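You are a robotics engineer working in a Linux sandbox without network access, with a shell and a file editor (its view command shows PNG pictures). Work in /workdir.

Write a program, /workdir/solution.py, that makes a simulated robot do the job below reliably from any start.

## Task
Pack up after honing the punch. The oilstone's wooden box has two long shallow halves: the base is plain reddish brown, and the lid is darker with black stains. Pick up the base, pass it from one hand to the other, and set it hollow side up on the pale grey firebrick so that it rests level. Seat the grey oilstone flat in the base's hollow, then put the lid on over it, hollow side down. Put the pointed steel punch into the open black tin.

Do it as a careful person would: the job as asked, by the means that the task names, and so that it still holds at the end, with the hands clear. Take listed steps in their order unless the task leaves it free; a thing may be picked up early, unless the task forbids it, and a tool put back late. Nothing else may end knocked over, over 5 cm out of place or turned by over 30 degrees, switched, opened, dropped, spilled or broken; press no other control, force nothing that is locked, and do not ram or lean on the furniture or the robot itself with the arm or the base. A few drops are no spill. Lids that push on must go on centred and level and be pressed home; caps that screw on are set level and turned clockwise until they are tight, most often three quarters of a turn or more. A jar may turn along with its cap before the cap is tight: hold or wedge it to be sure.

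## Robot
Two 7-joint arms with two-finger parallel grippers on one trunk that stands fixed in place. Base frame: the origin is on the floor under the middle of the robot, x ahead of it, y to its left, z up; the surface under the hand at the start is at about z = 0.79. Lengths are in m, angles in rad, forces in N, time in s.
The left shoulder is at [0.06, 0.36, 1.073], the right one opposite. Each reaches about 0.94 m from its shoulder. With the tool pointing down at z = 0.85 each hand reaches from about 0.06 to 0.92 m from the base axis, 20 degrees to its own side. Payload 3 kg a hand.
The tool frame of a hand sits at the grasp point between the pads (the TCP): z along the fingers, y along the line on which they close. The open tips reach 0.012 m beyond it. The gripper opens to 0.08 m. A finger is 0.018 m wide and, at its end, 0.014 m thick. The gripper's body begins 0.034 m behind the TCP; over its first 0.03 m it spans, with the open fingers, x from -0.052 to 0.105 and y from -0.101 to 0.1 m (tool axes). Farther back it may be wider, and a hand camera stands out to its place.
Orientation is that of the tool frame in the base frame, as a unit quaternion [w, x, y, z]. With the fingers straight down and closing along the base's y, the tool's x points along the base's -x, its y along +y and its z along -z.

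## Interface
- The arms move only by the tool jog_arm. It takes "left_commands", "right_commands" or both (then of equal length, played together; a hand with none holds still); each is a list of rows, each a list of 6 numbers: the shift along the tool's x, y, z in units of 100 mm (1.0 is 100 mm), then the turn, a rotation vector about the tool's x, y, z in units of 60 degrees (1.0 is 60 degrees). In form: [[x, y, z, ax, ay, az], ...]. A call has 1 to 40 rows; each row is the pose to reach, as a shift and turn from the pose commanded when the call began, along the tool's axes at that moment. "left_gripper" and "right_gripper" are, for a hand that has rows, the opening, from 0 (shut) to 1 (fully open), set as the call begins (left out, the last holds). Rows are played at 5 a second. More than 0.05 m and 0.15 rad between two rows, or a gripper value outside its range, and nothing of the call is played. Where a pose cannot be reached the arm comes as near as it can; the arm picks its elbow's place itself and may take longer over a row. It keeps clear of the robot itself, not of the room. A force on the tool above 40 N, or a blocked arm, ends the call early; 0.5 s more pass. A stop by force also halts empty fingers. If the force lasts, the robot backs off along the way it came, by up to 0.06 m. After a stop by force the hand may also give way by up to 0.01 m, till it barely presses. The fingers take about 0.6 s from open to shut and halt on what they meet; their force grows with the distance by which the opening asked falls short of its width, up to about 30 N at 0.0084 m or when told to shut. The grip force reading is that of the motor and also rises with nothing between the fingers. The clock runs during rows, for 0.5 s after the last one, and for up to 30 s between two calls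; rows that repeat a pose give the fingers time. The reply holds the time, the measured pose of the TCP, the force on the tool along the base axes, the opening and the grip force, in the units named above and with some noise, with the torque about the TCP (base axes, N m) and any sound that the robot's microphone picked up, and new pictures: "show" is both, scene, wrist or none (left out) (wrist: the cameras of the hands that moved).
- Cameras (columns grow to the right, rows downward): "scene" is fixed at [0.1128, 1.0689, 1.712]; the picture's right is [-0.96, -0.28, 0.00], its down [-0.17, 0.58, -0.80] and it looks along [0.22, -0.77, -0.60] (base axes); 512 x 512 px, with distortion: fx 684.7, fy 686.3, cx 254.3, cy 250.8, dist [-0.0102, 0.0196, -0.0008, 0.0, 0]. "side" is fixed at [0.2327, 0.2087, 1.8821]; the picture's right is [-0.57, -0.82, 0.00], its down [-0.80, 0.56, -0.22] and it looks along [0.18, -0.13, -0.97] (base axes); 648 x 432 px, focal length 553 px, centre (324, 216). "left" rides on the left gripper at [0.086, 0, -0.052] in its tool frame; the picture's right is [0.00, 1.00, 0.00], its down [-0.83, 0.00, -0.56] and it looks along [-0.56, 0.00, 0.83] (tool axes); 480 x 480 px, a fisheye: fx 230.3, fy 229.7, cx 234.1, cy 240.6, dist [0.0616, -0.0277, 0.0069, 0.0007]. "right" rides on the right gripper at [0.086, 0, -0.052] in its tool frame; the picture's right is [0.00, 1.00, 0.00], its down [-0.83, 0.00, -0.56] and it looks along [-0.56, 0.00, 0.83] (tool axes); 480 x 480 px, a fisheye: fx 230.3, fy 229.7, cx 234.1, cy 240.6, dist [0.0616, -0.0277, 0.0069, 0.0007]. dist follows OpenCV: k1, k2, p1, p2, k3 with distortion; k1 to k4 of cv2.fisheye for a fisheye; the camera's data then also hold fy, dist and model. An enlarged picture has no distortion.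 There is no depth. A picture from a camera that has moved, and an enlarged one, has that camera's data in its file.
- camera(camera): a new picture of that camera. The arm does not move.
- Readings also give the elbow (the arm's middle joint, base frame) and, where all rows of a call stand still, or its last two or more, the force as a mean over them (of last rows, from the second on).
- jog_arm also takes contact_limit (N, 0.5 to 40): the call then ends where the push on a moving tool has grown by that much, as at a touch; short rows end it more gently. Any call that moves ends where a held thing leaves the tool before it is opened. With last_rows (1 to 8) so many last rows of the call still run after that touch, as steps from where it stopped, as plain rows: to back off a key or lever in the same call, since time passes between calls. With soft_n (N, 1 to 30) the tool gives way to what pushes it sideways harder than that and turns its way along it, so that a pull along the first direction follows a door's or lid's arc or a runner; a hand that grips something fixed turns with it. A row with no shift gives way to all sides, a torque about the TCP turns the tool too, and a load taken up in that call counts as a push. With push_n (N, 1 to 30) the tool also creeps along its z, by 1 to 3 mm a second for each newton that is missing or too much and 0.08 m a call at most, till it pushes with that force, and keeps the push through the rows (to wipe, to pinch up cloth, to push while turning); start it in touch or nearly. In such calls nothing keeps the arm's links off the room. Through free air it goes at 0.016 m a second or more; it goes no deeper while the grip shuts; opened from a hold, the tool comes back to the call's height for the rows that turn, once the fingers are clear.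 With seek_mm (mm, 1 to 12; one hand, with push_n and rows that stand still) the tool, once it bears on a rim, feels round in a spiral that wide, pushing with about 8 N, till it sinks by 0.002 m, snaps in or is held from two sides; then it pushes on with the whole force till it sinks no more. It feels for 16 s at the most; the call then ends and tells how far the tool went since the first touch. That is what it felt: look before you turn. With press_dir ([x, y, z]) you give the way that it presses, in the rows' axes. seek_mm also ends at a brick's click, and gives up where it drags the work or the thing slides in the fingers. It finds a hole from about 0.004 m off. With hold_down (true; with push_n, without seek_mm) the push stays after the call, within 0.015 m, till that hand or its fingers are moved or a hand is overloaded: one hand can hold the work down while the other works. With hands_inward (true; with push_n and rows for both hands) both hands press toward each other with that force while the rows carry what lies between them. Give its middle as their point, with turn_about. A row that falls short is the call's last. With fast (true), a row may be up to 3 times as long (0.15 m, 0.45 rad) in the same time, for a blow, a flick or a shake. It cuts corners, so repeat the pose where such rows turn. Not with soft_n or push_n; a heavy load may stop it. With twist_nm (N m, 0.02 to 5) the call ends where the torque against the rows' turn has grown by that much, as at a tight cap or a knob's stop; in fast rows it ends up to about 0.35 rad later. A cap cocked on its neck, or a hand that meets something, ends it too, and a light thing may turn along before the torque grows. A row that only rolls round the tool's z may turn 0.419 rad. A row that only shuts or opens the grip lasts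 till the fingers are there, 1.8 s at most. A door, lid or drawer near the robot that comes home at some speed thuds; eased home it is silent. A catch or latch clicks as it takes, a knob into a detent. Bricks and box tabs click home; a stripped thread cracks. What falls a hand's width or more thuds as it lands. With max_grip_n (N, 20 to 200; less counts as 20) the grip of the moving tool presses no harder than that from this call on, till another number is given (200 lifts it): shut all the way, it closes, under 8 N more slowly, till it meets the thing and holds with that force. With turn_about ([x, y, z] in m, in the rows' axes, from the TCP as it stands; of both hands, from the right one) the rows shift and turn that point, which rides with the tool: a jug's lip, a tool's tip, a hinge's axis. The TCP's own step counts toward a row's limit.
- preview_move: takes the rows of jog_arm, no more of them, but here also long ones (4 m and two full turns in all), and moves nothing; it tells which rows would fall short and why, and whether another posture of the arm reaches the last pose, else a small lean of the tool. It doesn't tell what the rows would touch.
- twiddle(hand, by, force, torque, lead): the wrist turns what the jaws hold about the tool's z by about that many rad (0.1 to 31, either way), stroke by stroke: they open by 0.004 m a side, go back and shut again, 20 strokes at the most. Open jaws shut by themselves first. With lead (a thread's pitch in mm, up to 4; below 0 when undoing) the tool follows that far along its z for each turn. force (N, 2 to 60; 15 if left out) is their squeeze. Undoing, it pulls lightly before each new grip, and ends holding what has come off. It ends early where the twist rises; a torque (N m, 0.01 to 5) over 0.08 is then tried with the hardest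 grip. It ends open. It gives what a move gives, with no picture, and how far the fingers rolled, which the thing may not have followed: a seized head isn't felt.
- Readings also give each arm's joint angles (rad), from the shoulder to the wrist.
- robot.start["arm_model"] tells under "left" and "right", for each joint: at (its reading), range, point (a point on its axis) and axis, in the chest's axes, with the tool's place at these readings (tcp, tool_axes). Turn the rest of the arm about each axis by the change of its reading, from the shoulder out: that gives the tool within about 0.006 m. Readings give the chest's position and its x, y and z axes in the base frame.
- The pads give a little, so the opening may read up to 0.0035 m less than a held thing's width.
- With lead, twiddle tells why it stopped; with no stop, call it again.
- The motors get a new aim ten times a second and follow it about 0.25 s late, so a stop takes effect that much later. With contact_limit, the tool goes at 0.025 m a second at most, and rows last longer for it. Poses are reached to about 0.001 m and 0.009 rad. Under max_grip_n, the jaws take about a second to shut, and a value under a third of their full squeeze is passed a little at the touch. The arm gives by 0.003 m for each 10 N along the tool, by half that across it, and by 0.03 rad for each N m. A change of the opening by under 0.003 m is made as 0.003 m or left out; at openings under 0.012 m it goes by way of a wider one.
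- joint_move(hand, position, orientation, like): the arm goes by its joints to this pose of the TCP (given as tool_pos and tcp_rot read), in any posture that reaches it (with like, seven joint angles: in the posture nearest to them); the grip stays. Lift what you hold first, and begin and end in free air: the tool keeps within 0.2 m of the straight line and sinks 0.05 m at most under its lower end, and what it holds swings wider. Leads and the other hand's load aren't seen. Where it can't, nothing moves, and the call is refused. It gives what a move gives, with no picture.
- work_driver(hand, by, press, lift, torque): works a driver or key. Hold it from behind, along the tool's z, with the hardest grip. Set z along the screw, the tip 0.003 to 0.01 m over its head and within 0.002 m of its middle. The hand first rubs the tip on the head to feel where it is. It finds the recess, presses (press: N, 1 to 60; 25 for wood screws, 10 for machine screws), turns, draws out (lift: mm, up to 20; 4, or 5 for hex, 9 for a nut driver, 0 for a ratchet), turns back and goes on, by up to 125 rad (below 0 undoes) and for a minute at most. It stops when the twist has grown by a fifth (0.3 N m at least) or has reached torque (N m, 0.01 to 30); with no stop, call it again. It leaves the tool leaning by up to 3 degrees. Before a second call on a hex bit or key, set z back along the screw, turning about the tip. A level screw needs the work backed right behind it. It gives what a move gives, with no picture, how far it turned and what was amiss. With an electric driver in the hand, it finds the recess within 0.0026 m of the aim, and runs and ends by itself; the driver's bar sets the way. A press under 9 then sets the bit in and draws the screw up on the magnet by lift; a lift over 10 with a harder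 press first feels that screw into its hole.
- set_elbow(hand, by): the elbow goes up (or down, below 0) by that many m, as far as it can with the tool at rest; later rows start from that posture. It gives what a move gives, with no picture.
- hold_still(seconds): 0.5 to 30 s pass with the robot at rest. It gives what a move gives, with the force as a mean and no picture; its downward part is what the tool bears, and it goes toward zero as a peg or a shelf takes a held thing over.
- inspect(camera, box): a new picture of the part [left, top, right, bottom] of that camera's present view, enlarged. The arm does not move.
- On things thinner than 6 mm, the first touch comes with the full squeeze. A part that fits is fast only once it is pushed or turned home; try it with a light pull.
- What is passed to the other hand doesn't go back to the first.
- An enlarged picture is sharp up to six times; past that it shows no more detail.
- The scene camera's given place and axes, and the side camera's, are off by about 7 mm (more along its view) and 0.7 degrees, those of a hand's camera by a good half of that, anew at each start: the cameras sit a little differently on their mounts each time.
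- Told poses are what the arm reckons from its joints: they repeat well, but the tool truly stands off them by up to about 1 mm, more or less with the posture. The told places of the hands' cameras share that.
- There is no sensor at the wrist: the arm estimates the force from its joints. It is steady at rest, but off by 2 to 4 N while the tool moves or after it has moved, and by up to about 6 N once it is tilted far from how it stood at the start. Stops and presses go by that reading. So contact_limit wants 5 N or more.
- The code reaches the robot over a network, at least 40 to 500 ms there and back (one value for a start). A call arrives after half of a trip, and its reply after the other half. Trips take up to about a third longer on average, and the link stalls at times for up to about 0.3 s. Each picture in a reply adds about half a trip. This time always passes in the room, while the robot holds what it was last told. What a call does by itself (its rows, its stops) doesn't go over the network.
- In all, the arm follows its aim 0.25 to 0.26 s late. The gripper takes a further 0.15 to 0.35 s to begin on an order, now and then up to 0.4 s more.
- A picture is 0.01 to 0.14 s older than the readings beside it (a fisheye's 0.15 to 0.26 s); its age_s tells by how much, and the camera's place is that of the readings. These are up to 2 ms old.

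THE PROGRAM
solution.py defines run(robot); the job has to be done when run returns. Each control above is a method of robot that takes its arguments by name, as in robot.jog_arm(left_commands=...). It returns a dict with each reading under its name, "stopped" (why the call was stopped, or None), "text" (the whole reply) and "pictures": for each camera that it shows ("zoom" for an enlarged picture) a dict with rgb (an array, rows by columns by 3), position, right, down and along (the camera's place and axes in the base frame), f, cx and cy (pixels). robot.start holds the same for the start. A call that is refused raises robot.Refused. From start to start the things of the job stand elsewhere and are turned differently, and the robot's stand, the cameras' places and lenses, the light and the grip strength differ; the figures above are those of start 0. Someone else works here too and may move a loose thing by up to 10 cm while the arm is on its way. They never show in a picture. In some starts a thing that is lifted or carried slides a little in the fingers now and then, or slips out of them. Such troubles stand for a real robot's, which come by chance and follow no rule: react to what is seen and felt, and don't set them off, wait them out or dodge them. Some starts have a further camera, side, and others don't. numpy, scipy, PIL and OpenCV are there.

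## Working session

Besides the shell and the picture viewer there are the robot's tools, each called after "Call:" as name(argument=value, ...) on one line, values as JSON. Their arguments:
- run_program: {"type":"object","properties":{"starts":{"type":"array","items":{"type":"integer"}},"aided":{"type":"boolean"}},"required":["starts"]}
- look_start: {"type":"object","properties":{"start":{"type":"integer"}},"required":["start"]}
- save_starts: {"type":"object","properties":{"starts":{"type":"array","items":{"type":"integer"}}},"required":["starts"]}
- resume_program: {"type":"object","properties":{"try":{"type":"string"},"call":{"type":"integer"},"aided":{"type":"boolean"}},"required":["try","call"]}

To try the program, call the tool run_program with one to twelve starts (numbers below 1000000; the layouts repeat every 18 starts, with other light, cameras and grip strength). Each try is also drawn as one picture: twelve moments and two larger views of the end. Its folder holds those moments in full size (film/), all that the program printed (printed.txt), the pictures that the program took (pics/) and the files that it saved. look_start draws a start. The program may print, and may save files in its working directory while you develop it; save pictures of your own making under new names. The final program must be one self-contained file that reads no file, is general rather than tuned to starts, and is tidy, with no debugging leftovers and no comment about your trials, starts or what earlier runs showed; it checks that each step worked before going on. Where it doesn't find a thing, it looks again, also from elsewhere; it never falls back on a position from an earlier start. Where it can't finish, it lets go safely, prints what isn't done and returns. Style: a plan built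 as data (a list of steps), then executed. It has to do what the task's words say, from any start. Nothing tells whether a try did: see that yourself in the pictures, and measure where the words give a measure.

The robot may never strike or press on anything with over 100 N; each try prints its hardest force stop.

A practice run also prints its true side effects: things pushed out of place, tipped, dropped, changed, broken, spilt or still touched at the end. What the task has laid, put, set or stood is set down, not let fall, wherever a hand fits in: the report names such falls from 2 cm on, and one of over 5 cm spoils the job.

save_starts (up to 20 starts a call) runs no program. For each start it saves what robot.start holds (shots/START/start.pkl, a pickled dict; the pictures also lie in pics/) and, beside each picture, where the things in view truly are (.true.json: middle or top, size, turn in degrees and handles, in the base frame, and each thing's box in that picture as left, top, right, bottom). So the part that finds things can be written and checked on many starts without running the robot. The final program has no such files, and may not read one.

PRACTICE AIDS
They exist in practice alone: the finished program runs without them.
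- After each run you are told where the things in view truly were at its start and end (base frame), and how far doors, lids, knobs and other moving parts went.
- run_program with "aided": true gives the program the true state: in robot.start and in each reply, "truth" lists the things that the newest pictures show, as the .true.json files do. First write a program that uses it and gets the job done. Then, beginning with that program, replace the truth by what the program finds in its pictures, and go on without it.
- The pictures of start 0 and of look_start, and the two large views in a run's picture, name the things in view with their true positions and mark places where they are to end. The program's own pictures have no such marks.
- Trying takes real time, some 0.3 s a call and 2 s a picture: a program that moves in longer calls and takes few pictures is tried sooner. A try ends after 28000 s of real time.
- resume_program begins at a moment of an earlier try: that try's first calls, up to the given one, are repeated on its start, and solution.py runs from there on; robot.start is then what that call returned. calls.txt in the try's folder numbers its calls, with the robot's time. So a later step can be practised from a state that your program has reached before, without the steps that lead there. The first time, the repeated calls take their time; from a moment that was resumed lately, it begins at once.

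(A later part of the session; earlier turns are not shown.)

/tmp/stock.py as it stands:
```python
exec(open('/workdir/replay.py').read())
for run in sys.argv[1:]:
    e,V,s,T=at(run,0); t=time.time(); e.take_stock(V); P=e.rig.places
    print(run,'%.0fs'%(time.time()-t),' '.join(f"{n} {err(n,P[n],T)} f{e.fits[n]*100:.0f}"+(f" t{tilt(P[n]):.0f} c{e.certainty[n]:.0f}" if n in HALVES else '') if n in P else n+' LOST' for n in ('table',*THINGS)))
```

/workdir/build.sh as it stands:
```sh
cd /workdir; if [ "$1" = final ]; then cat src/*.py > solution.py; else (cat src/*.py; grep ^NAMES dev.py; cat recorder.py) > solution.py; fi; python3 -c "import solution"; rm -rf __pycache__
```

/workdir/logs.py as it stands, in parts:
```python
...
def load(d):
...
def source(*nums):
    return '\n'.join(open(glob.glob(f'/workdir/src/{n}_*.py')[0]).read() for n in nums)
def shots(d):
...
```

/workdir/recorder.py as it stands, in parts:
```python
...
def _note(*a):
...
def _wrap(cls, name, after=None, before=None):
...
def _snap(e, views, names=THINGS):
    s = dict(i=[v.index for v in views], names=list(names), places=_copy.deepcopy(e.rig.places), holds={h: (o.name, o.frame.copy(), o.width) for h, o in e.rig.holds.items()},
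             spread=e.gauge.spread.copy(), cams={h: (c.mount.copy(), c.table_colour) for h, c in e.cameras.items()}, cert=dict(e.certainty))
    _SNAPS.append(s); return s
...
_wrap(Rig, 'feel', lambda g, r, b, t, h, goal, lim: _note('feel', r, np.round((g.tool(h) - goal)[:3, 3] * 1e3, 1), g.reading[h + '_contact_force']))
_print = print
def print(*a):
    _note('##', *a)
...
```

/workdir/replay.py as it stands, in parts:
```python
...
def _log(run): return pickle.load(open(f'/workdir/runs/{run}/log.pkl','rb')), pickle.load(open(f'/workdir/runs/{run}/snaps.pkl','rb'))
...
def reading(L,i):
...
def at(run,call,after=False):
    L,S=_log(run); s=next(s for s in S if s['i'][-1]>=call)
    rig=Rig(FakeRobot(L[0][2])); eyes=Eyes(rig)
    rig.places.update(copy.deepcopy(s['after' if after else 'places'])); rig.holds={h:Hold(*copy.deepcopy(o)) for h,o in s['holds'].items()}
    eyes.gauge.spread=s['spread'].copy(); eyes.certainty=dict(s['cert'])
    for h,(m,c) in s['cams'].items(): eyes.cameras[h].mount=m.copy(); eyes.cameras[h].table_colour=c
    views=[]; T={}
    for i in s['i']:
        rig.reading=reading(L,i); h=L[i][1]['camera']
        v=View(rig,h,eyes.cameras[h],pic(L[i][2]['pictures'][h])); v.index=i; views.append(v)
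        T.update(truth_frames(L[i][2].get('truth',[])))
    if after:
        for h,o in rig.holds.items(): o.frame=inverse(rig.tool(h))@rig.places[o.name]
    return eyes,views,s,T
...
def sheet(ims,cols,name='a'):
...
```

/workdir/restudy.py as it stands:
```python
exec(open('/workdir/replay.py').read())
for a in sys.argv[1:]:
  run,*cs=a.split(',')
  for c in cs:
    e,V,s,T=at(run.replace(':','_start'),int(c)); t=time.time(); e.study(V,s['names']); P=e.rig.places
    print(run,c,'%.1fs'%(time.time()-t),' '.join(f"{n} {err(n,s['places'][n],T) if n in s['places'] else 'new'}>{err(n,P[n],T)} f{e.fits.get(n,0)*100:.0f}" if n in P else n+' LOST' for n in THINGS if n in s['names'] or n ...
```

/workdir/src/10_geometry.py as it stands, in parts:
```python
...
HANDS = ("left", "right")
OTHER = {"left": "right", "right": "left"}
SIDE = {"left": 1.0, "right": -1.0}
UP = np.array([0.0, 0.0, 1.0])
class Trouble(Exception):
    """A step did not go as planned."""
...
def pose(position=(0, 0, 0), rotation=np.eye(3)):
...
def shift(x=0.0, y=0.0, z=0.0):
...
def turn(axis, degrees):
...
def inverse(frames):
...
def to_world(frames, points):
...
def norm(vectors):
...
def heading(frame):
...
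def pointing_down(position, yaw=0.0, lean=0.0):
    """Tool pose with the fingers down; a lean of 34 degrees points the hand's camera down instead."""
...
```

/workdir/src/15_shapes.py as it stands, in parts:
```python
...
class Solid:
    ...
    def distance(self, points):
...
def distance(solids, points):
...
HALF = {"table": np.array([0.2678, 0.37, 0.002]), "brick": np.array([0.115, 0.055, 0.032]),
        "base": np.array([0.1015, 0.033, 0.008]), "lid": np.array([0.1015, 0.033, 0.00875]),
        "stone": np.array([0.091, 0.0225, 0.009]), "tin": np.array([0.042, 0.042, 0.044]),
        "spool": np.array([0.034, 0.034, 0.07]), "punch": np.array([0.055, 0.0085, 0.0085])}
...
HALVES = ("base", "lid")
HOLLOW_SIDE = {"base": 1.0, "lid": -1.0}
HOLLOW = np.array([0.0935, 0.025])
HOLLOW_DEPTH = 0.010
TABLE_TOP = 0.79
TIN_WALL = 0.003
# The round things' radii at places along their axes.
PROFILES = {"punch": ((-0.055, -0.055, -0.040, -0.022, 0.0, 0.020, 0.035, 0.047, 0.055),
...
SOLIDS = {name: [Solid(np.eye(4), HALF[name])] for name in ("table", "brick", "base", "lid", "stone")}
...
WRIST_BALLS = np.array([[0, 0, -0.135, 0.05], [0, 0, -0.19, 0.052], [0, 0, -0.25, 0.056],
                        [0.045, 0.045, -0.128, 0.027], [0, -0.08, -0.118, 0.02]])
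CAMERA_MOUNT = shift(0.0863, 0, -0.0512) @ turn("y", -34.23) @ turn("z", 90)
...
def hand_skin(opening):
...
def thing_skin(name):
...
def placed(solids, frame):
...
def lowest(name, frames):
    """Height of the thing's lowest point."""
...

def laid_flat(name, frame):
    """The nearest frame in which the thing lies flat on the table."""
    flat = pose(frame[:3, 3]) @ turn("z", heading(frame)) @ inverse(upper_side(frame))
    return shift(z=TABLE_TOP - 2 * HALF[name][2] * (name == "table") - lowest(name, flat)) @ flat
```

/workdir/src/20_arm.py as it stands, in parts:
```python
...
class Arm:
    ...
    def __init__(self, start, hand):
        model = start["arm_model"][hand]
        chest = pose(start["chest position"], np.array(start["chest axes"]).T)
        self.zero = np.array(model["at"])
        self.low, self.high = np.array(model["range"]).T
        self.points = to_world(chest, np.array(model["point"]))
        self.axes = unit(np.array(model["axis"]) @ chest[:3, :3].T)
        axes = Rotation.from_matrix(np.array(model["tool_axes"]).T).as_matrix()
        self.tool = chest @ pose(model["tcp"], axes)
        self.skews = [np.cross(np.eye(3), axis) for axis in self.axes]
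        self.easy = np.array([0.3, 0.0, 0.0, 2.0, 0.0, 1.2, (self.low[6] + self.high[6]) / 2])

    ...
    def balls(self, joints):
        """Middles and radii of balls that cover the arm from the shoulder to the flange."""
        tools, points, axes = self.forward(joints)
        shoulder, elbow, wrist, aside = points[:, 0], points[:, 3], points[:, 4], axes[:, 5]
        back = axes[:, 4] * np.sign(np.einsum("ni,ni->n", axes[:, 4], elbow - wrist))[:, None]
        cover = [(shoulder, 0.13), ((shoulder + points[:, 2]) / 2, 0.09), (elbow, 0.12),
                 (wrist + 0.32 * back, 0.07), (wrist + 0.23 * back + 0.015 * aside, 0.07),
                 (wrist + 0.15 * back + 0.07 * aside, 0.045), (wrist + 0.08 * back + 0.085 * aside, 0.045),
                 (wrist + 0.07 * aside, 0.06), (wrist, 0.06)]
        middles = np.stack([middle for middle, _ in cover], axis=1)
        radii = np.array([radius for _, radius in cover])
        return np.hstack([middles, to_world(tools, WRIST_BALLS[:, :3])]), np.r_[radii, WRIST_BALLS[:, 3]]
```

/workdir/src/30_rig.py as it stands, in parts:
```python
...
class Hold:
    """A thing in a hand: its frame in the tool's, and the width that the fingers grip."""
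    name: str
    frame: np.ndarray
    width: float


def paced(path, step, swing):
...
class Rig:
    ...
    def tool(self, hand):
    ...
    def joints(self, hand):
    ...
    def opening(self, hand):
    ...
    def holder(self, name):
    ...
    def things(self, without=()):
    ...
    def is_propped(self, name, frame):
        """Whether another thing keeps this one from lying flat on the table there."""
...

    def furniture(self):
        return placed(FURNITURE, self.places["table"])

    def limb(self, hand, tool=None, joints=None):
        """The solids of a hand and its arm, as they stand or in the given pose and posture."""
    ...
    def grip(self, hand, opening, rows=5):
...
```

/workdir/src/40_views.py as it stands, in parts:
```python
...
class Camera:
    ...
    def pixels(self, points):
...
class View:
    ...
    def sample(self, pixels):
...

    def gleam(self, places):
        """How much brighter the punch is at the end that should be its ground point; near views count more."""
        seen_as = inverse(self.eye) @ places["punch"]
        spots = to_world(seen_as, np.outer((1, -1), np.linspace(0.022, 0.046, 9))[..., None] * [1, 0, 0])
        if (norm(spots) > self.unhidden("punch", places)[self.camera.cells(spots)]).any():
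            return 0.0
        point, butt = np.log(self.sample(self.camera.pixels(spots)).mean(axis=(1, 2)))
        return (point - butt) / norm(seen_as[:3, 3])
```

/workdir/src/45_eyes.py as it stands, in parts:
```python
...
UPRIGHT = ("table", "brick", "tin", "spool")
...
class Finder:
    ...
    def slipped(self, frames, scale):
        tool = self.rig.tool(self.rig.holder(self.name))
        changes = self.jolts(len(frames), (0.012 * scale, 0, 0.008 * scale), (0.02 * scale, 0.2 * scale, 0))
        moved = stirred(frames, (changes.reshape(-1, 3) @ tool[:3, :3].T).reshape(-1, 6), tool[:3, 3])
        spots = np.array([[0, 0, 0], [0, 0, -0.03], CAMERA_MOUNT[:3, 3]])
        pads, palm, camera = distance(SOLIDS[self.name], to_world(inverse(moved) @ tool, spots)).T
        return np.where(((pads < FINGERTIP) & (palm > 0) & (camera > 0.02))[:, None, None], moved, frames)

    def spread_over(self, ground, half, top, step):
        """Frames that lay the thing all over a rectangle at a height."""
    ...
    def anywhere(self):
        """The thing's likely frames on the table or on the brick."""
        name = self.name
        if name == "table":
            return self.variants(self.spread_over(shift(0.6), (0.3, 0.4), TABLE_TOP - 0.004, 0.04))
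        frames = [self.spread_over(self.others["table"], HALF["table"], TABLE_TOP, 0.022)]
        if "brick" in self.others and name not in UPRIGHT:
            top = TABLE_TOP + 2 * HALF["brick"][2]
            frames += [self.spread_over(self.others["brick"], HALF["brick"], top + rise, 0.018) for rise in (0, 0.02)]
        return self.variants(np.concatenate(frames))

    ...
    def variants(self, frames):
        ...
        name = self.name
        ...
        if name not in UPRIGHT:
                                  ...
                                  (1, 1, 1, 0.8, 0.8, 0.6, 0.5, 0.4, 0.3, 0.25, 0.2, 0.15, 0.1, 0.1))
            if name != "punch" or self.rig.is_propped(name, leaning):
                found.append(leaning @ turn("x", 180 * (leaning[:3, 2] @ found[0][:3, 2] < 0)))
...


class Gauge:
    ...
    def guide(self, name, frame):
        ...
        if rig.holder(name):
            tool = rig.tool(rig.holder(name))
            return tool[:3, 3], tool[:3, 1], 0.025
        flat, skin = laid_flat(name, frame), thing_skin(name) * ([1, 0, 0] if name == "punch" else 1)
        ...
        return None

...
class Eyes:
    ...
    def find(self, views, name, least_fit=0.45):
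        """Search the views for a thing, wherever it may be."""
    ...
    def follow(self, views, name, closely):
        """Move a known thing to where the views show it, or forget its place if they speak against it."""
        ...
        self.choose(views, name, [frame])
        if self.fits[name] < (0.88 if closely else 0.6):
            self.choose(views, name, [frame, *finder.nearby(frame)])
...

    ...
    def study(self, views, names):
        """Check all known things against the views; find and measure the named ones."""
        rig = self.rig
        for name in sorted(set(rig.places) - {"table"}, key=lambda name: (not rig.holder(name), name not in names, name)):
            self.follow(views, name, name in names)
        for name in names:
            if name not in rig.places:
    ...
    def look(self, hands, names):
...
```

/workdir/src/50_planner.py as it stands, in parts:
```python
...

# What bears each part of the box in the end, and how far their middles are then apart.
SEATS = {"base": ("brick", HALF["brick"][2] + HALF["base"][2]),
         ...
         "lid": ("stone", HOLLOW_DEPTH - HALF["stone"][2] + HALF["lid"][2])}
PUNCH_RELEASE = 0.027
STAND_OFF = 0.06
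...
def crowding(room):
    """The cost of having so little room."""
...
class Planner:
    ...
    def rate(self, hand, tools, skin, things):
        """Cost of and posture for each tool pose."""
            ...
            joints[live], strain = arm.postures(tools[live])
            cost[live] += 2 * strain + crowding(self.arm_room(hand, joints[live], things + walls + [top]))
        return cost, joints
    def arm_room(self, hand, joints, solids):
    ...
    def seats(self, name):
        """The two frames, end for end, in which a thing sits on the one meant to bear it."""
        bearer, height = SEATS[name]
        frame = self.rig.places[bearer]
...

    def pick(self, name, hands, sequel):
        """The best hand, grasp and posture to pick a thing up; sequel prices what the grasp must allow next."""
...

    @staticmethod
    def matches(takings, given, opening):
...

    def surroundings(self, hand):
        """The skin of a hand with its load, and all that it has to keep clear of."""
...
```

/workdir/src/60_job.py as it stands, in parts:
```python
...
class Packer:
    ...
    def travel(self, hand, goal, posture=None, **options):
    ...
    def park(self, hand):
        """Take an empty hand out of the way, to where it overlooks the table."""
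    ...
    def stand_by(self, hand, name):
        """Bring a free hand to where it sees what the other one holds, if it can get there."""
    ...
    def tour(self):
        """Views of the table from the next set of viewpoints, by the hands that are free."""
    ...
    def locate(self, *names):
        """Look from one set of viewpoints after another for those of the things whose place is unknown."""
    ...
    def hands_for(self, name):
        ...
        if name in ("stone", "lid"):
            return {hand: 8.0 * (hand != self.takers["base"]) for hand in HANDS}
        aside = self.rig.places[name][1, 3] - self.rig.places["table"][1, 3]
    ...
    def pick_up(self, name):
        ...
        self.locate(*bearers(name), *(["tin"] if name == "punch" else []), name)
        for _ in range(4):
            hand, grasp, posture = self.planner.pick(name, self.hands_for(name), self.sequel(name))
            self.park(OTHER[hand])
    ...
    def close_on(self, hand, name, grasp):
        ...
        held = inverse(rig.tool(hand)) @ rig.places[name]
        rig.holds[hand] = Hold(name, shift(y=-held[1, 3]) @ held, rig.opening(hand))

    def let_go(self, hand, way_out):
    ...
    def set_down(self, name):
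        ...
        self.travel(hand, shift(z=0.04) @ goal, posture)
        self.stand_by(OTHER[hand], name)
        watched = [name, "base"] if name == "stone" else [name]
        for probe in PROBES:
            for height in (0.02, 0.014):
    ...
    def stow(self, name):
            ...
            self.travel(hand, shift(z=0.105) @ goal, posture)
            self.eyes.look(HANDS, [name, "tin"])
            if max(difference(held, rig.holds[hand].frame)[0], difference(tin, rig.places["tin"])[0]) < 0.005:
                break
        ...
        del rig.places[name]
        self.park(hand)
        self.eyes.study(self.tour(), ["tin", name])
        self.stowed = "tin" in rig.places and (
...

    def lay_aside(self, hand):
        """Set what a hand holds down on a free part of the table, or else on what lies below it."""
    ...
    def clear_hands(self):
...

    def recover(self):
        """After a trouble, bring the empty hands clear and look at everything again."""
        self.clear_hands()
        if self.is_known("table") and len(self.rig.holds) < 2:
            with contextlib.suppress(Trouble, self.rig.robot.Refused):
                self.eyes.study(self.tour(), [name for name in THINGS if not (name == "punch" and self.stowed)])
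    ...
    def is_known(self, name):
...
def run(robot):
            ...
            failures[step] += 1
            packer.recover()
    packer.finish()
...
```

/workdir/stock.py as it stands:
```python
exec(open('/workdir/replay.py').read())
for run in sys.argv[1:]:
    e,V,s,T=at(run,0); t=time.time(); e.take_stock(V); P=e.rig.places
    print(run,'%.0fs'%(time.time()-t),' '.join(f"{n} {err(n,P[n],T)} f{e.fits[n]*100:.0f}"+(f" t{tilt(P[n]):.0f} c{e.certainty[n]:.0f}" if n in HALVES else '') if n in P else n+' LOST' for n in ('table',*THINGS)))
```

View /workdir/v/a.png

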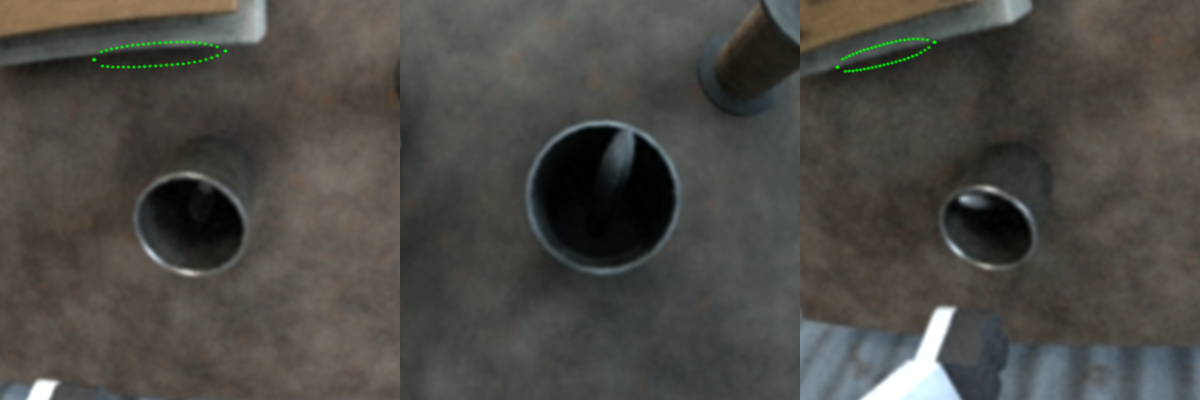

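```bash
cd /workdir; sed -n '113,116p;121p' runs/010_start12/calls.txt | cut -c1-100; python3 - <<'EOF'
import cv2,numpy as np,pickle
a=cv2.imread('/workdir/runs/010_start12/film/09_264s.png'); print(a.shape)
L=pickle.load(open('/workdir/runs/010_start12/log.pkl','rb'))
print(L[115][2]['stopped']); print({k:L[115][2][k] for k in ('left_elbow','right_elbow','right_tool_pos','left_tool_pos','chest position')})
cv2.imwrite('/workdir/v/a.png',cv2.resize(a,None,fx=640/a.shape[1],fy=640/a.shape[1]))
EOF
```

```text
113 233.5 s jog_arm
114 233.6 s camera
115 236.2 s jog_arm
116 237.6 s jog_arm
121 253.1 s jog_arm
(400, 640, 3)
stopped in row 9 (left hand): the arm was blocked (forearm on something outside); the commanded pose is now the measured one
{'left_elbow': [0.301, 0.198, 1.2209], 'right_elbow': [-0.1468, -0.4181, 1.3191], 'right_tool_pos': [0.3611, -0.4205, 1.1198], 'left_tool_pos': [0.7664, 0.1827, 0.8182], 'chest position': [-0.0002, 0.0, 1.073]}
```

View /workdir/v/a.png

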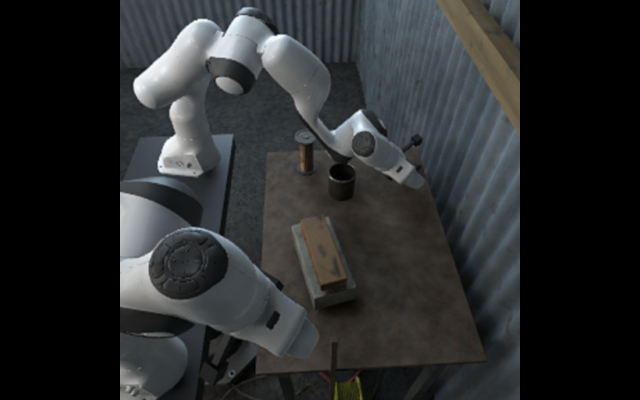

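```bash
cd /workdir; cat > /tmp/b.py <<'EOF'
exec(open('/workdir/replay.py').read())
run='010_start12'; e,V,s,T=at(run,114); L=_log(run)[0]; rig=e.rig; p=rig.robot.start['pictures']['scene']
R=np.array([p['right'],p['down'],p['along']]); ims=[]
for fn,t in (('09_264s',264.5),('03_86s',86.5)):
    im=cv2.resize(cv2.imread(f'/workdir/runs/{run}/film/{fn}.png')[:,120:520],(512,512))
    i=max(i for i,x in enumerate(L) if x[2].get('clock',1e9)<=t); rig.reading=reading(L,i)
    for h in HANDS:
        m,r=rig.arms[h].balls(rig.joints(h)[None]); q=(m[0]-p['position'])@R.T
        for x,rr in zip(q,r): cv2.circle(im,(int(p['f']*x[0]/x[2]+p['cx']),int(p['f']*x[1]/x[2]+p['cy'])),int(p['f']*rr/x[2]),(0,255,0) if h=='left' else (0,0,255),1)
    ims.append(im)
sheet(ims,2)
EOF
python3 /tmp/b.py
```

```text
(no output)
```

View /workdir/v/a.png

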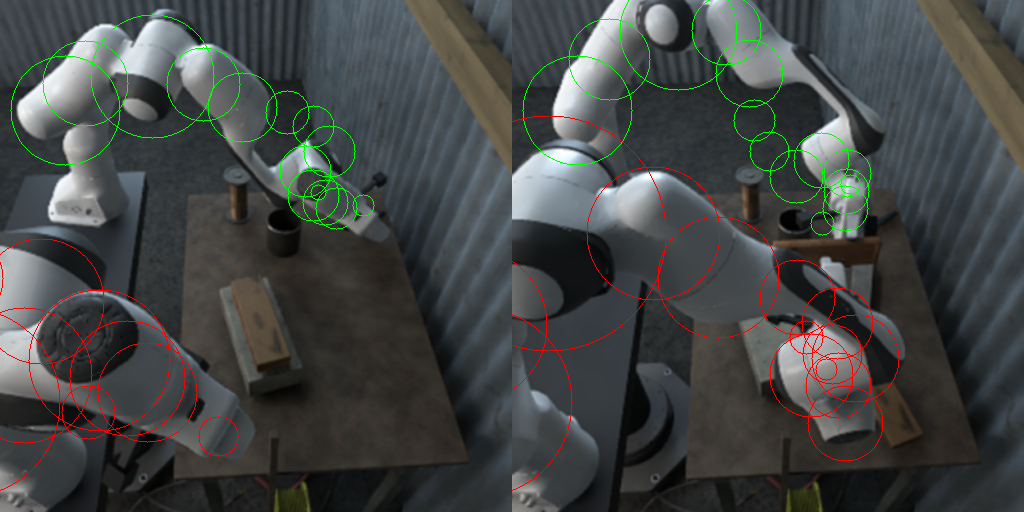

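```bash
cd /workdir; cat > /tmp/ed.py <<'EOF'
import glob
def edit(n,*pairs):
    p=glob.glob(f'/workdir/src/{n}_*.py')[0] if isinstance(n,int) else n; s=open(p).read()
    for a,b in zip(pairs[::2],pairs[1::2]):
        if isinstance(a,tuple): i=s.index(a[0]); j=s.index(a[1],i); s=s[:i]+b+s[j:]
        else:
            assert s.count(a)==1,(n,s.count(a),a); s=s.replace(a,b)
    open(p,'w').write(s)
EOF
cp /tmp/ed.py ed.py; python3 - <<'EOF'
from ed import edit
edit(20,"        self.zero = np.array","        self.side = SIDE[hand]\n        self.zero = np.array","points[:, 4], axes[:, 5]\n","points[:, 4], -self.side * axes[:, 5]\n")
edit(15,"[0.045, 0.045, -0.128, 0.027], [0, -0.08, -0.118, 0.02]])","[0.045, 0.045, -0.128, 0.027], [0.045, -0.045, -0.128, 0.027],\n                        [0, 0.08, -0.118, 0.02], [0, -0.08, -0.118, 0.02]])",
'''def laid_flat(name, frame):
    """The nearest frame in which the thing lies flat on the table."""''','''def laid_flat(name, frame, ground=TABLE_TOP):
    """The nearest frame in which the thing lies flat on the ground."""''',"shift(z=TABLE_TOP - 2 * HALF","shift(z=ground - 2 * HALF",
"TIN_WALL = 0.003\n",'''BRICK_TOP = TABLE_TOP + 2 * HALF["brick"][2]
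TIN_WALL = 0.003
# What bears each part of the box in the end, and how high the part's underside then is.
SEATS = {"base": ("brick", BRICK_TOP), "stone": ("base", BRICK_TOP + 0.006), "lid": ("stone", BRICK_TOP + 0.016)}
''','HOLLOW = np.array([0.0935, 0.025])\nHOLLOW_DEPTH = 0.010\n','')
edit(50,('# What bears each','PUNCH_RELEASE ='),'',
('        bearer, height = SEATS[name]','    def pick('),'''        frame = self.rig.places[SEATS[name][0]]
        spot = frame[:2, 3] + (name == "lid") * np.clip((self.rig.places.get("base", frame) - frame)[:2, 3] / 2, -0.0012, 0.0012)
        return [shift(*spot, SEATS[name][1] + HALF[name][2]) @ turn("z", heading(frame) + end) for end in (0, 180)]

''',"2 * strain + crowding(self.arm_room(hand, joints[live], things + walls + [top]))","2 * strain + crowding(0.6 * self.arm_room(hand, joints[live], things + walls + [top]))")
edit(30,'''    """A thing in a hand: its frame in the tool's, and the width that the fingers grip."""''','''    """A thing in a hand: its frame in the tool's, and the width and, in the tool's axes, the direction gripped."""''',
"    width: float\n","    width: float\n    across: np.ndarray\n",
"    def furniture(self):",'''    def is_free(self, name, frame):
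        """Whether a thing could be there without sticking in another; the box's parts fit into each other."""
        others = self.things((name, *SEATS) if name in SEATS else (name, *HALVES))
        return distance(others, to_world(frame, thing_skin(name))).min() > -0.004

    def load_on(self, name):
        """A loose thing that lies on top of this one, if there is one."""
        skin = to_world(shift(z=0.012) @ self.places[name], thing_skin(name))
        for other in {*SEATS, "punch"} & set(self.places):
            frame = self.places[other]
            if (frame[2, 3] > self.places[name][2, 3] + 0.004 and not self.holder(other)
                    and distance(placed(SOLIDS[other], frame), skin).min() < -0.003):
                return other
        return None

    def furniture(self):''')
edit(45,'''            top = TABLE_TOP + 2 * HALF["brick"][2]
            frames += [self.spread_over(self.others["brick"], HALF["brick"], top + rise, 0.018) for rise in (0, 0.02)]
''','''            frames += [self.spread_over(self.others["brick"], HALF["brick"], top, 0.018) for _, top in SEATS.values()]
''','''            if name != "punch" or self.rig.is_propped(name, leaning):''','''            if self.rig.is_free(name, leaning) and (name != "punch" or self.rig.is_propped(name, leaning)):''',
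"(0.02 * scale, 0.2 * scale, 0)","(0, 0.2 * scale, 0)",
('            tool = rig.tool(rig.holder(name))\n            return','    @staticmethod'),'''            tool, across = rig.tool(rig.holder(name)), rig.holds[rig.holder(name)].across
            return tool[:3, 3], tool[:3, :3] @ across, 0.005 + 0.4 * norm(across[::2])
        skin = thing_skin(name) * ([1, 0, 0] if name == "punch" else 1)
        raised = name in SEATS and lowest(name, frame) > BRICK_TOP - 0.01
        flat = laid_flat(name, frame, SEATS[name][1] if raised else TABLE_TOP)
        near = norm(to_world(flat, skin) - to_world(frame, skin)).max() < (0.004 if raised else 0.006)
        if name in UPRIGHT or near and (raised or name == "punch" or not rig.is_propped(name, frame)):
            return flat[:3, 3], UP, 0.003
        return None

''',"        if self.fits[name] < (0.88 if closely else 0.6):","        if self.fits[name] < (0.88 if closely and not (name == \"punch\" and rig.holder(name)) else 0.6):",
'''        for name in sorted(set(rig.places) - {"table"}, key=lambda name: (not rig.holder(name), name not in names, name)):
            self.follow(views, name, name in names)
''','''        for name in sorted(set(rig.places) - {"table"}, key=lambda name: (not rig.holder(name), -rig.places[name][2, 3])):
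            if name in SEATS and rig.load_on(name):
                names = [other for other in names if other != name]
            else:
                self.follow(views, name, name in names)
''')
edit(40,'''    def gleam(self''','''    def streak_in_tin(self, tin):
        """How much the brightest narrow streak inside the tin outshines what is on either side of it."""
        angles, rings = np.radians(np.arange(0, 360, 5)), []
        for radius, height in ((0.012, 0.005), (0.018, 0.015), (0.024, 0.025)):
            ring = np.column_stack([radius * np.cos(angles), radius * np.sin(angles), height + 0 * angles])
            rings.append(np.log(self.sample(self.camera.pixels(to_world(inverse(self.eye) @ tin, ring))).mean(axis=(1, 2))))
        light = np.mean(rings, axis=0)
        return (light - np.maximum(np.roll(light, 10), np.roll(light, -10))).max()

    def gleam(self''')
edit(60,'''        rig.holds[hand] = Hold(name, shift(y=-held[1, 3]) @ held, rig.opening(hand))
''','''        squaring, _ = Rotation.align_vectors([held[:3, 0] * [1, 0, 1]], [held[:3, 0]])
        held = pose(held[:3, 3] * [1, 0, 1], squaring.as_matrix() @ held[:3, :3])
        rig.holds[hand] = Hold(name, held, rig.opening(hand), held[:3, :3] @ grasp.side[:3, 1])
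''','self.takers["base"]) for','self.takers.get("base")) for',
'''        for _ in range(4):
            hand, grasp, posture''','''        if load := rig.load_on(name):
            self.pick_up(load)
            self.lay_aside(rig.holder(load))
            raise Trouble(f"the {load} lay on the {name}")
        for _ in range(4):
            hand, grasp, posture''',
'''            self.eyes.look(HANDS, [name, "tin"])
''','''            self.stand_by(OTHER[hand], name)
            self.eyes.look(HANDS, [name, "tin"])
''',('        self.park(hand)\n        self.eyes.study(self.tour(), ["tin", name])','    def lay_aside'),'''        self.stowed = self.peer_into_tin(hand)
        if not self.stowed:
            self.clear_hands()
            self.eyes.find(self.tour(), name, 0.65)
            self.stowed = name not in rig.places

    def peer_into_tin(self, hand):
        """Whether a look from straight above shows something in the tin."""
        cost, goal, posture = self.planner.overlook(hand, self.rig.places["tin"][:3, 3])
        if np.isfinite(cost):
            with contextlib.suppress(NoWay):
                self.travel(hand, goal, posture)
        view = self.eyes.view(hand)
        self.eyes.study([view], ["tin"])
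        self.locate("tin")
        return view.streak_in_tin(self.rig.places["tin"]) > 0.12

''','''        if self.is_known("table") and len(self.rig.holds) < 2:
''','''        if name != "table" and not self.rig.holder(name) and self.eyes.fits.get(name, 0) < 0.7:
            self.rig.places.pop(name, None)
        if self.is_known("table") and len(self.rig.holds) < 2:
''',"def recover(self):","def recover(self, name):","packer.recover()","packer.recover(step.thing)")
edit(50,"    def surroundings(self",'''    def overlook(self, hand, spot):
        """Cost, pose and posture in which a hand's camera is straight above a spot."""
        tools = [pointing_down(spot + height * UP, yaw, lean) @ pose(-CAMERA_MOUNT[:3, 3])
                 for height, yaw, lean in itertools.product((0.18, 0.21), range(0, 360, 20), (-5, 10, 25))]
        cost, joints = self.rate(hand, tools, hand_skin(PUNCH_RELEASE), self.rig.things() + self.rig.limb(OTHER[hand]))
        cost += 0.3 * np.abs(joints - self.rig.joints(hand)).sum(axis=1)
        return cost.min(), tools[cost.argmin()], joints[cost.argmin()]

    def surroundings(self''')
edit('/workdir/recorder.py',"o.frame.copy(), o.width)","o.frame.copy(), o.width, o.across)","_print = print\n","_wrap(View, 'streak_in_tin', lambda v, r, b, t, *a: _note('streak', float(r)))\n_print = print\n")
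edit('/workdir/replay.py',"Hold(*copy.deepcopy(o))","Hold(*(copy.deepcopy(o)+(np.array([0,1.,0]),))[:4])")
EOF
sh build.sh; cat > /tmp/b.py <<'EOF'
exec(open('/workdir/replay.py').read())
for k in (3,4,7,8,10,12,14,15,16,17):
    run=f'010_start{k}'; o=[]
    last=next(s for s in _log(run)[1] if s['names']==['tin','punch'])
    for c in (0,last['i'][-1]):
        e,V,s,T=at(run,c,True); tin=e.rig.places['tin']
        for h,(m,_) in last['cams'].items(): e.cameras[h].mount=m
        o+=['|']+['%.2f(%.2f)'%(v.streak_in_tin(tin),norm((v.eye-tin)[:2,3])) for v in V if norm((v.eye-tin)[:2,3])<.1]
    print(k,*o)
EOF
python3 /tmp/b.py; grep -E "stone|lid|feel" runs/010_start8/notes.txt | sed -n '10,14p;22,26p' | cut -c1-150
```

```text
3 | 0.12(0.09) |
4 | |
7 | |
8 | |
10 | |
12 | 0.14(0.03) | 1.09(0.02)
14 | |
15 | |
16 | |
17 | |
 69 see lr 1.1s stone* d0.5/0.3 e[-1.   0.4  0.4] t0:0 f81
 73 see lr 1.3s base d0.3/0.3 e[-0.2 -0.6  0.7] t0:0 f86; stone* d3.3/0.5 e[-0.4 -2.7 -0.5] t0:0 f85
 76 see lr 1.5s base d0.2/0.0 e[-0.1 -0.4  0.6] t0:0 f77; stone* d0.4/0.3 e[ 0.2 -2.7 -0.5] t0:0 f87
 78 feel True [ 0.4 -0.1  5. ] [-1.4, -0.2, -2.2]
 79 see r 0.3s base d0.8/0.2 e[-0.1  0.3  0.8] t0:0 f99; stone* d3.0/0.5 e[0.4 0.4 0.2] t0:0 f100
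100 see lr 0.4s lid* d0.3/0.4 e[-0.2  0.7 -0. ] t0:0 f90
103 see lr 1.2s lid* d0.4/0.1 e[-0.3 -0.7  0.1] t0:0 f83
107 feel True [0.8 0.2 4.3] [-0.5, -0.3, 0.4]
108 see r 0.2s lid* d0.5/0.4 e[-0.7  0.2 -0.4] t1:0 f88
112 see lr 0.8s lid d4.3/1.4 e[-0.4 -0.2 -0.5] t0:0 f87
```

```bash
cd /workdir; sed -i 's/\["tin"\]) > 0.12/["tin"]) > 0.3/' src/60_job.py; sh build.sh
```

```text
(no output)
```

Call:
run_program(starts=[111,112,115,117,119,120,123,125], aided=true)

```text
start 111: the program ran to its end; ended at 316 s after 137 calls; force stops 0; side effects: none; picture: runs/011_start111/film.png
truly, at the start (base frame, m): oilstone box middle [0.441, 0.18, 0.801], turned 1.0 degrees; old firebrick middle [0.356, -0.013, 0.822], turned 90.0 degrees; oilstone middle [0.789, -0.204, 0.799], turned -110.0 degrees; oilstone box top [0.441, 0.18, 0.802], turned 1.0 degrees; oilstone box lid middle [0.587, -0.229, 0.799], turned -98.0 degrees; slim centre punch middle [0.694, 0.157, 0.799], turned 171.0 degrees; old tin middle [0.538, 0.049, 0.834], turned -153.0 degrees; spool of binding wire middle [0.443, 0.24, 0.861], turned -90.0 degrees
truly, at the end (base frame, m): oilstone box middle [0.355, -0.013, 0.862], turned 89.0 degrees; old firebrick middle [0.356, -0.013, 0.822], turned 90.0 degrees; oilstone middle [0.356, -0.013, 0.87], turned 89.0 degrees; oilstone box top [0.355, -0.013, 0.86], turned 89.0 degrees; oilstone box lid middle [0.355, -0.012, 0.879], turned -90.0 degrees; slim centre punch middle [0.54, 0.048, 0.835], turned -23.0 degrees; old tin middle [0.539, 0.048, 0.834], turned -153.0 degrees; spool of binding wire middle [0.443, 0.24, 0.861], turned -90.0 degrees
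All steps are done.
real 787 cpu 105

start 112: the program ran to its end; ended at 351 s after 146 calls; force stops 0; side effects: none; picture: runs/011_start112/film.png
truly, at the start (base frame, m): oilstone box middle [0.386, 0.174, 0.808], turned 7.0 degrees; old firebrick middle [0.375, -0.103, 0.822], turned 153.0 degrees; oilstone middle [0.719, -0.17, 0.799], turned 1.0 degrees; oilstone box top [0.386, 0.175, 0.809], turned 7.0 degrees; oilstone box lid middle [0.623, -0.331, 0.799], turned -157.0 degrees; slim centre punch middle [0.446, 0.155, 0.799], turned 169.0 degrees; old tin middle [0.648, 0.232, 0.834], turned 65.0 degrees; spool of binding wire middle [0.393, 0.24, 0.861], turned -90.0 degrees
truly, at the end (base frame, m): oilstone box middle [0.374, -0.102, 0.862], turned 153.0 degrees; old firebrick middle [0.375, -0.103, 0.822], turned 153.0 degrees; oilstone middle [0.375, -0.102, 0.87], turned 153.0 degrees; oilstone box top [0.374, -0.102, 0.86], turned 153.0 degrees; oilstone box lid middle [0.375, -0.103, 0.879], turned -27.0 degrees; slim centre punch middle [0.65, 0.233, 0.835], turned 61.0 degrees; old tin middle [0.648, 0.233, 0.834], turned 64.0 degrees; spool of binding wire middle [0.392, 0.24, 0.861], turned -90.0 degrees
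All steps are done.
real 797 cpu 91

start 115: the program ran to its end; ended at 338 s after 133 calls; force stops 0; side effects: none; picture: runs/011_start115/film.png
truly, at the start (base frame, m): oilstone box middle [0.341, 0.28, 0.801], turned 1.0 degrees; old firebrick middle [0.306, 0.111, 0.822], turned 96.0 degrees; oilstone middle [0.651, 0.109, 0.799], turned -90.0 degrees; oilstone box top [0.341, 0.28, 0.802], turned 1.0 degrees; oilstone box lid middle [0.415, -0.184, 0.799], turned 21.0 degrees; slim centre punch middle [0.446, 0.361, 0.799], turned 134.0 degrees; old tin middle [0.449, 0.099, 0.834], turned -17.0 degrees; spool of binding wire middle [0.343, 0.34, 0.861], turned -90.0 degrees
truly, at the end (base frame, m): oilstone box middle [0.305, 0.112, 0.862], turned -83.0 degrees; old firebrick middle [0.306, 0.111, 0.822], turned 96.0 degrees; oilstone middle [0.306, 0.112, 0.87], turned -83.0 degrees; oilstone box top [0.305, 0.112, 0.86], turned -83.0 degrees; oilstone box lid middle [0.305, 0.112, 0.879], turned -83.0 degrees; slim centre punch middle [0.449, 0.099, 0.835], turned -19.0 degrees; old tin middle [0.448, 0.1, 0.834], turned -16.0 degrees; spool of binding wire middle [0.343, 0.34, 0.861], turned -90.0 degrees
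All steps are done.
real 784 cpu 100

start 117: the program ran to its end; ended at 313 s after 141 calls; force stops 0; side effects: none; picture: runs/011_start117/film.png
truly, at the start (base frame, m): oilstone box middle [0.449, 0.231, 0.805], turned 11.0 degrees; old firebrick middle [0.431, 0.132, 0.822], turned -172.0 degrees; oilstone middle [0.742, -0.121, 0.799], turned -82.0 degrees; oilstone box top [0.449, 0.231, 0.807], turned 11.0 degrees; oilstone box lid middle [0.587, -0.117, 0.799], turned -134.0 degrees; slim centre punch middle [0.597, 0.248, 0.799], turned -18.0 degrees; old tin middle [0.691, 0.085, 0.834], turned -155.0 degrees; spool of binding wire middle [0.443, 0.29, 0.861], turned -90.0 degrees
truly, at the end (base frame, m): oilstone box middle [0.431, 0.132, 0.862], turned -172.0 degrees; old firebrick middle [0.431, 0.132, 0.822], turned -172.0 degrees; oilstone middle [0.431, 0.132, 0.87], turned -172.0 degrees; oilstone box top [0.431, 0.132, 0.86], turned -172.0 degrees; oilstone box lid middle [0.431, 0.133, 0.879], turned -172.0 degrees; slim centre punch middle [0.686, 0.076, 0.842], turned -120.0 degrees; old tin middle [0.691, 0.085, 0.834], turned -155.0 degrees; spool of binding wire middle [0.443, 0.29, 0.861], turned -90.0 degrees
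All steps are done.
real 744 cpu 97

start 119: the program ran to its end; ended at 347 s after 133 calls; force stops 0; side effects: none; picture: runs/011_start119/film.png
truly, at the start (base frame, m): oilstone box middle [0.441, 0.28, 0.801], turned 1.0 degrees; old firebrick middle [0.395, 0.084, 0.822], turned -3.0 degrees; oilstone middle [0.635, -0.245, 0.799], turned 88.0 degrees; oilstone box top [0.441, 0.28, 0.802], turned 1.0 degrees; oilstone box lid middle [0.612, 0.005, 0.799], turned -54.0 degrees; slim centre punch middle [0.714, 0.333, 0.799], turned -123.0 degrees; old tin middle [0.769, 0.192, 0.834], turned -46.0 degrees; spool of binding wire middle [0.443, 0.34, 0.861], turned -90.0 degrees
truly, at the end (base frame, m): oilstone box middle [0.394, 0.084, 0.862], turned -3.0 degrees; old firebrick middle [0.395, 0.084, 0.822], turned -3.0 degrees; oilstone middle [0.395, 0.085, 0.87], turned -3.0 degrees; oilstone box top [0.394, 0.084, 0.86], turned -3.0 degrees; oilstone box lid middle [0.394, 0.084, 0.879], turned 177.0 degrees; slim centre punch middle [0.769, 0.191, 0.835], turned -140.0 degrees; old tin middle [0.77, 0.193, 0.834], turned -46.0 degrees; spool of binding wire middle [0.443, 0.34, 0.861], turned -90.0 degrees
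All steps are done.
real 813 cpu 91

start 120: the program ran to its end; ended at 283 s after 134 calls; force stops 0; side effects: none; picture: runs/011_start120/film.png
truly, at the start (base frame, m): oilstone box middle [0.466, 0.15, 0.798], turned 56.0 degrees; old firebrick middle [0.472, -0.142, 0.822], turned -77.0 degrees; oilstone middle [0.691, -0.011, 0.799], turned 76.0 degrees; oilstone box top [0.466, 0.15, 0.8], turned 56.0 degrees; oilstone box lid middle [0.681, -0.274, 0.799], turned 108.0 degrees; slim centre punch middle [0.78, 0.194, 0.799], turned -150.0 degrees; old tin middle [0.547, 0.131, 0.834], turned 60.0 degrees; spool of binding wire middle [0.442, 0.24, 0.861], turned -90.0 degrees
truly, at the end (base frame, m): oilstone box middle [0.471, -0.142, 0.862], turned -76.0 degrees; old firebrick middle [0.472, -0.142, 0.822], turned -77.0 degrees; oilstone middle [0.471, -0.141, 0.87], turned 104.0 degrees; oilstone box top [0.471, -0.142, 0.86], turned -76.0 degrees; oilstone box lid middle [0.471, -0.142, 0.879], turned 103.0 degrees; slim centre punch middle [0.536, 0.136, 0.843], turned 161.0 degrees; old tin middle [0.546, 0.131, 0.834], turned 60.0 degrees; spool of binding wire middle [0.442, 0.24, 0.861], turned -90.0 degrees
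All steps are done.
real 736 cpu 93

start 123: the program ran to its end; ended at 502 s after 227 calls; force stops 0; side effects: none; picture: runs/011_start123/film.png
truly, at the start (base frame, m): oilstone box middle [0.536, 0.169, 0.801], turned 30.0 degrees; old firebrick middle [0.607, 0.027, 0.822], turned -131.0 degrees; oilstone middle [0.843, -0.145, 0.799], turned 127.0 degrees; oilstone box top [0.536, 0.169, 0.802], turned 30.0 degrees; oilstone box lid middle [0.501, -0.29, 0.799], turned -8.0 degrees; slim centre punch middle [0.868, 0.275, 0.799], turned 179.0 degrees; old tin middle [0.867, 0.016, 0.834], turned -172.0 degrees; spool of binding wire middle [0.543, 0.24, 0.861], turned -90.0 degrees
truly, at the end (base frame, m): oilstone box middle [0.605, 0.028, 0.862], turned 49.0 degrees; old firebrick middle [0.607, 0.027, 0.822], turned -131.0 degrees; oilstone middle [0.606, 0.027, 0.87], turned 49.0 degrees; oilstone box top [0.605, 0.028, 0.86], turned 49.0 degrees; oilstone box lid middle [0.606, 0.027, 0.879], turned 49.0 degrees; slim centre punch middle [0.88, -0.006, 0.844], turned -58.0 degrees; old tin middle [0.873, 0.006, 0.834], turned -172.0 degrees; spool of binding wire middle [0.543, 0.24, 0.861], turned -90.0 degrees
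All steps are done.
real 1208 cpu 117

start 125: the program ran to its end; ended at 376 s after 146 calls; force stops 0; side effects: none; picture: runs/011_start125/film.png
truly, at the start (base frame, m): oilstone box middle [0.391, 0.13, 0.801], turned 1.0 degrees; old firebrick middle [0.336, -0.145, 0.822], turned 98.0 degrees; oilstone middle [0.677, -0.387, 0.799], turned -77.0 degrees; oilstone box top [0.391, 0.13, 0.802], turned 1.0 degrees; oilstone box lid middle [0.536, -0.238, 0.799], turned -1.0 degrees; slim centre punch middle [0.589, 0.085, 0.799], turned 115.0 degrees; old tin middle [0.539, -0.063, 0.834], turned 62.0 degrees; spool of binding wire middle [0.392, 0.19, 0.861], turned -90.0 degrees
truly, at the end (base frame, m): oilstone box middle [0.335, -0.146, 0.862], turned 98.0 degrees; old firebrick middle [0.336, -0.145, 0.822], turned 98.0 degrees; oilstone middle [0.334, -0.146, 0.87], turned 98.0 degrees; oilstone box top [0.335, -0.146, 0.86], turned 98.0 degrees; oilstone box lid middle [0.335, -0.146, 0.879], turned 98.0 degrees; slim centre punch middle [0.526, -0.051, 0.844], turned 139.0 degrees; old tin middle [0.536, -0.06, 0.834], turned 62.0 degrees; spool of binding wire middle [0.392, 0.19, 0.861], turned -90.0 degrees
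All steps are done.
real 885 cpu 99
```

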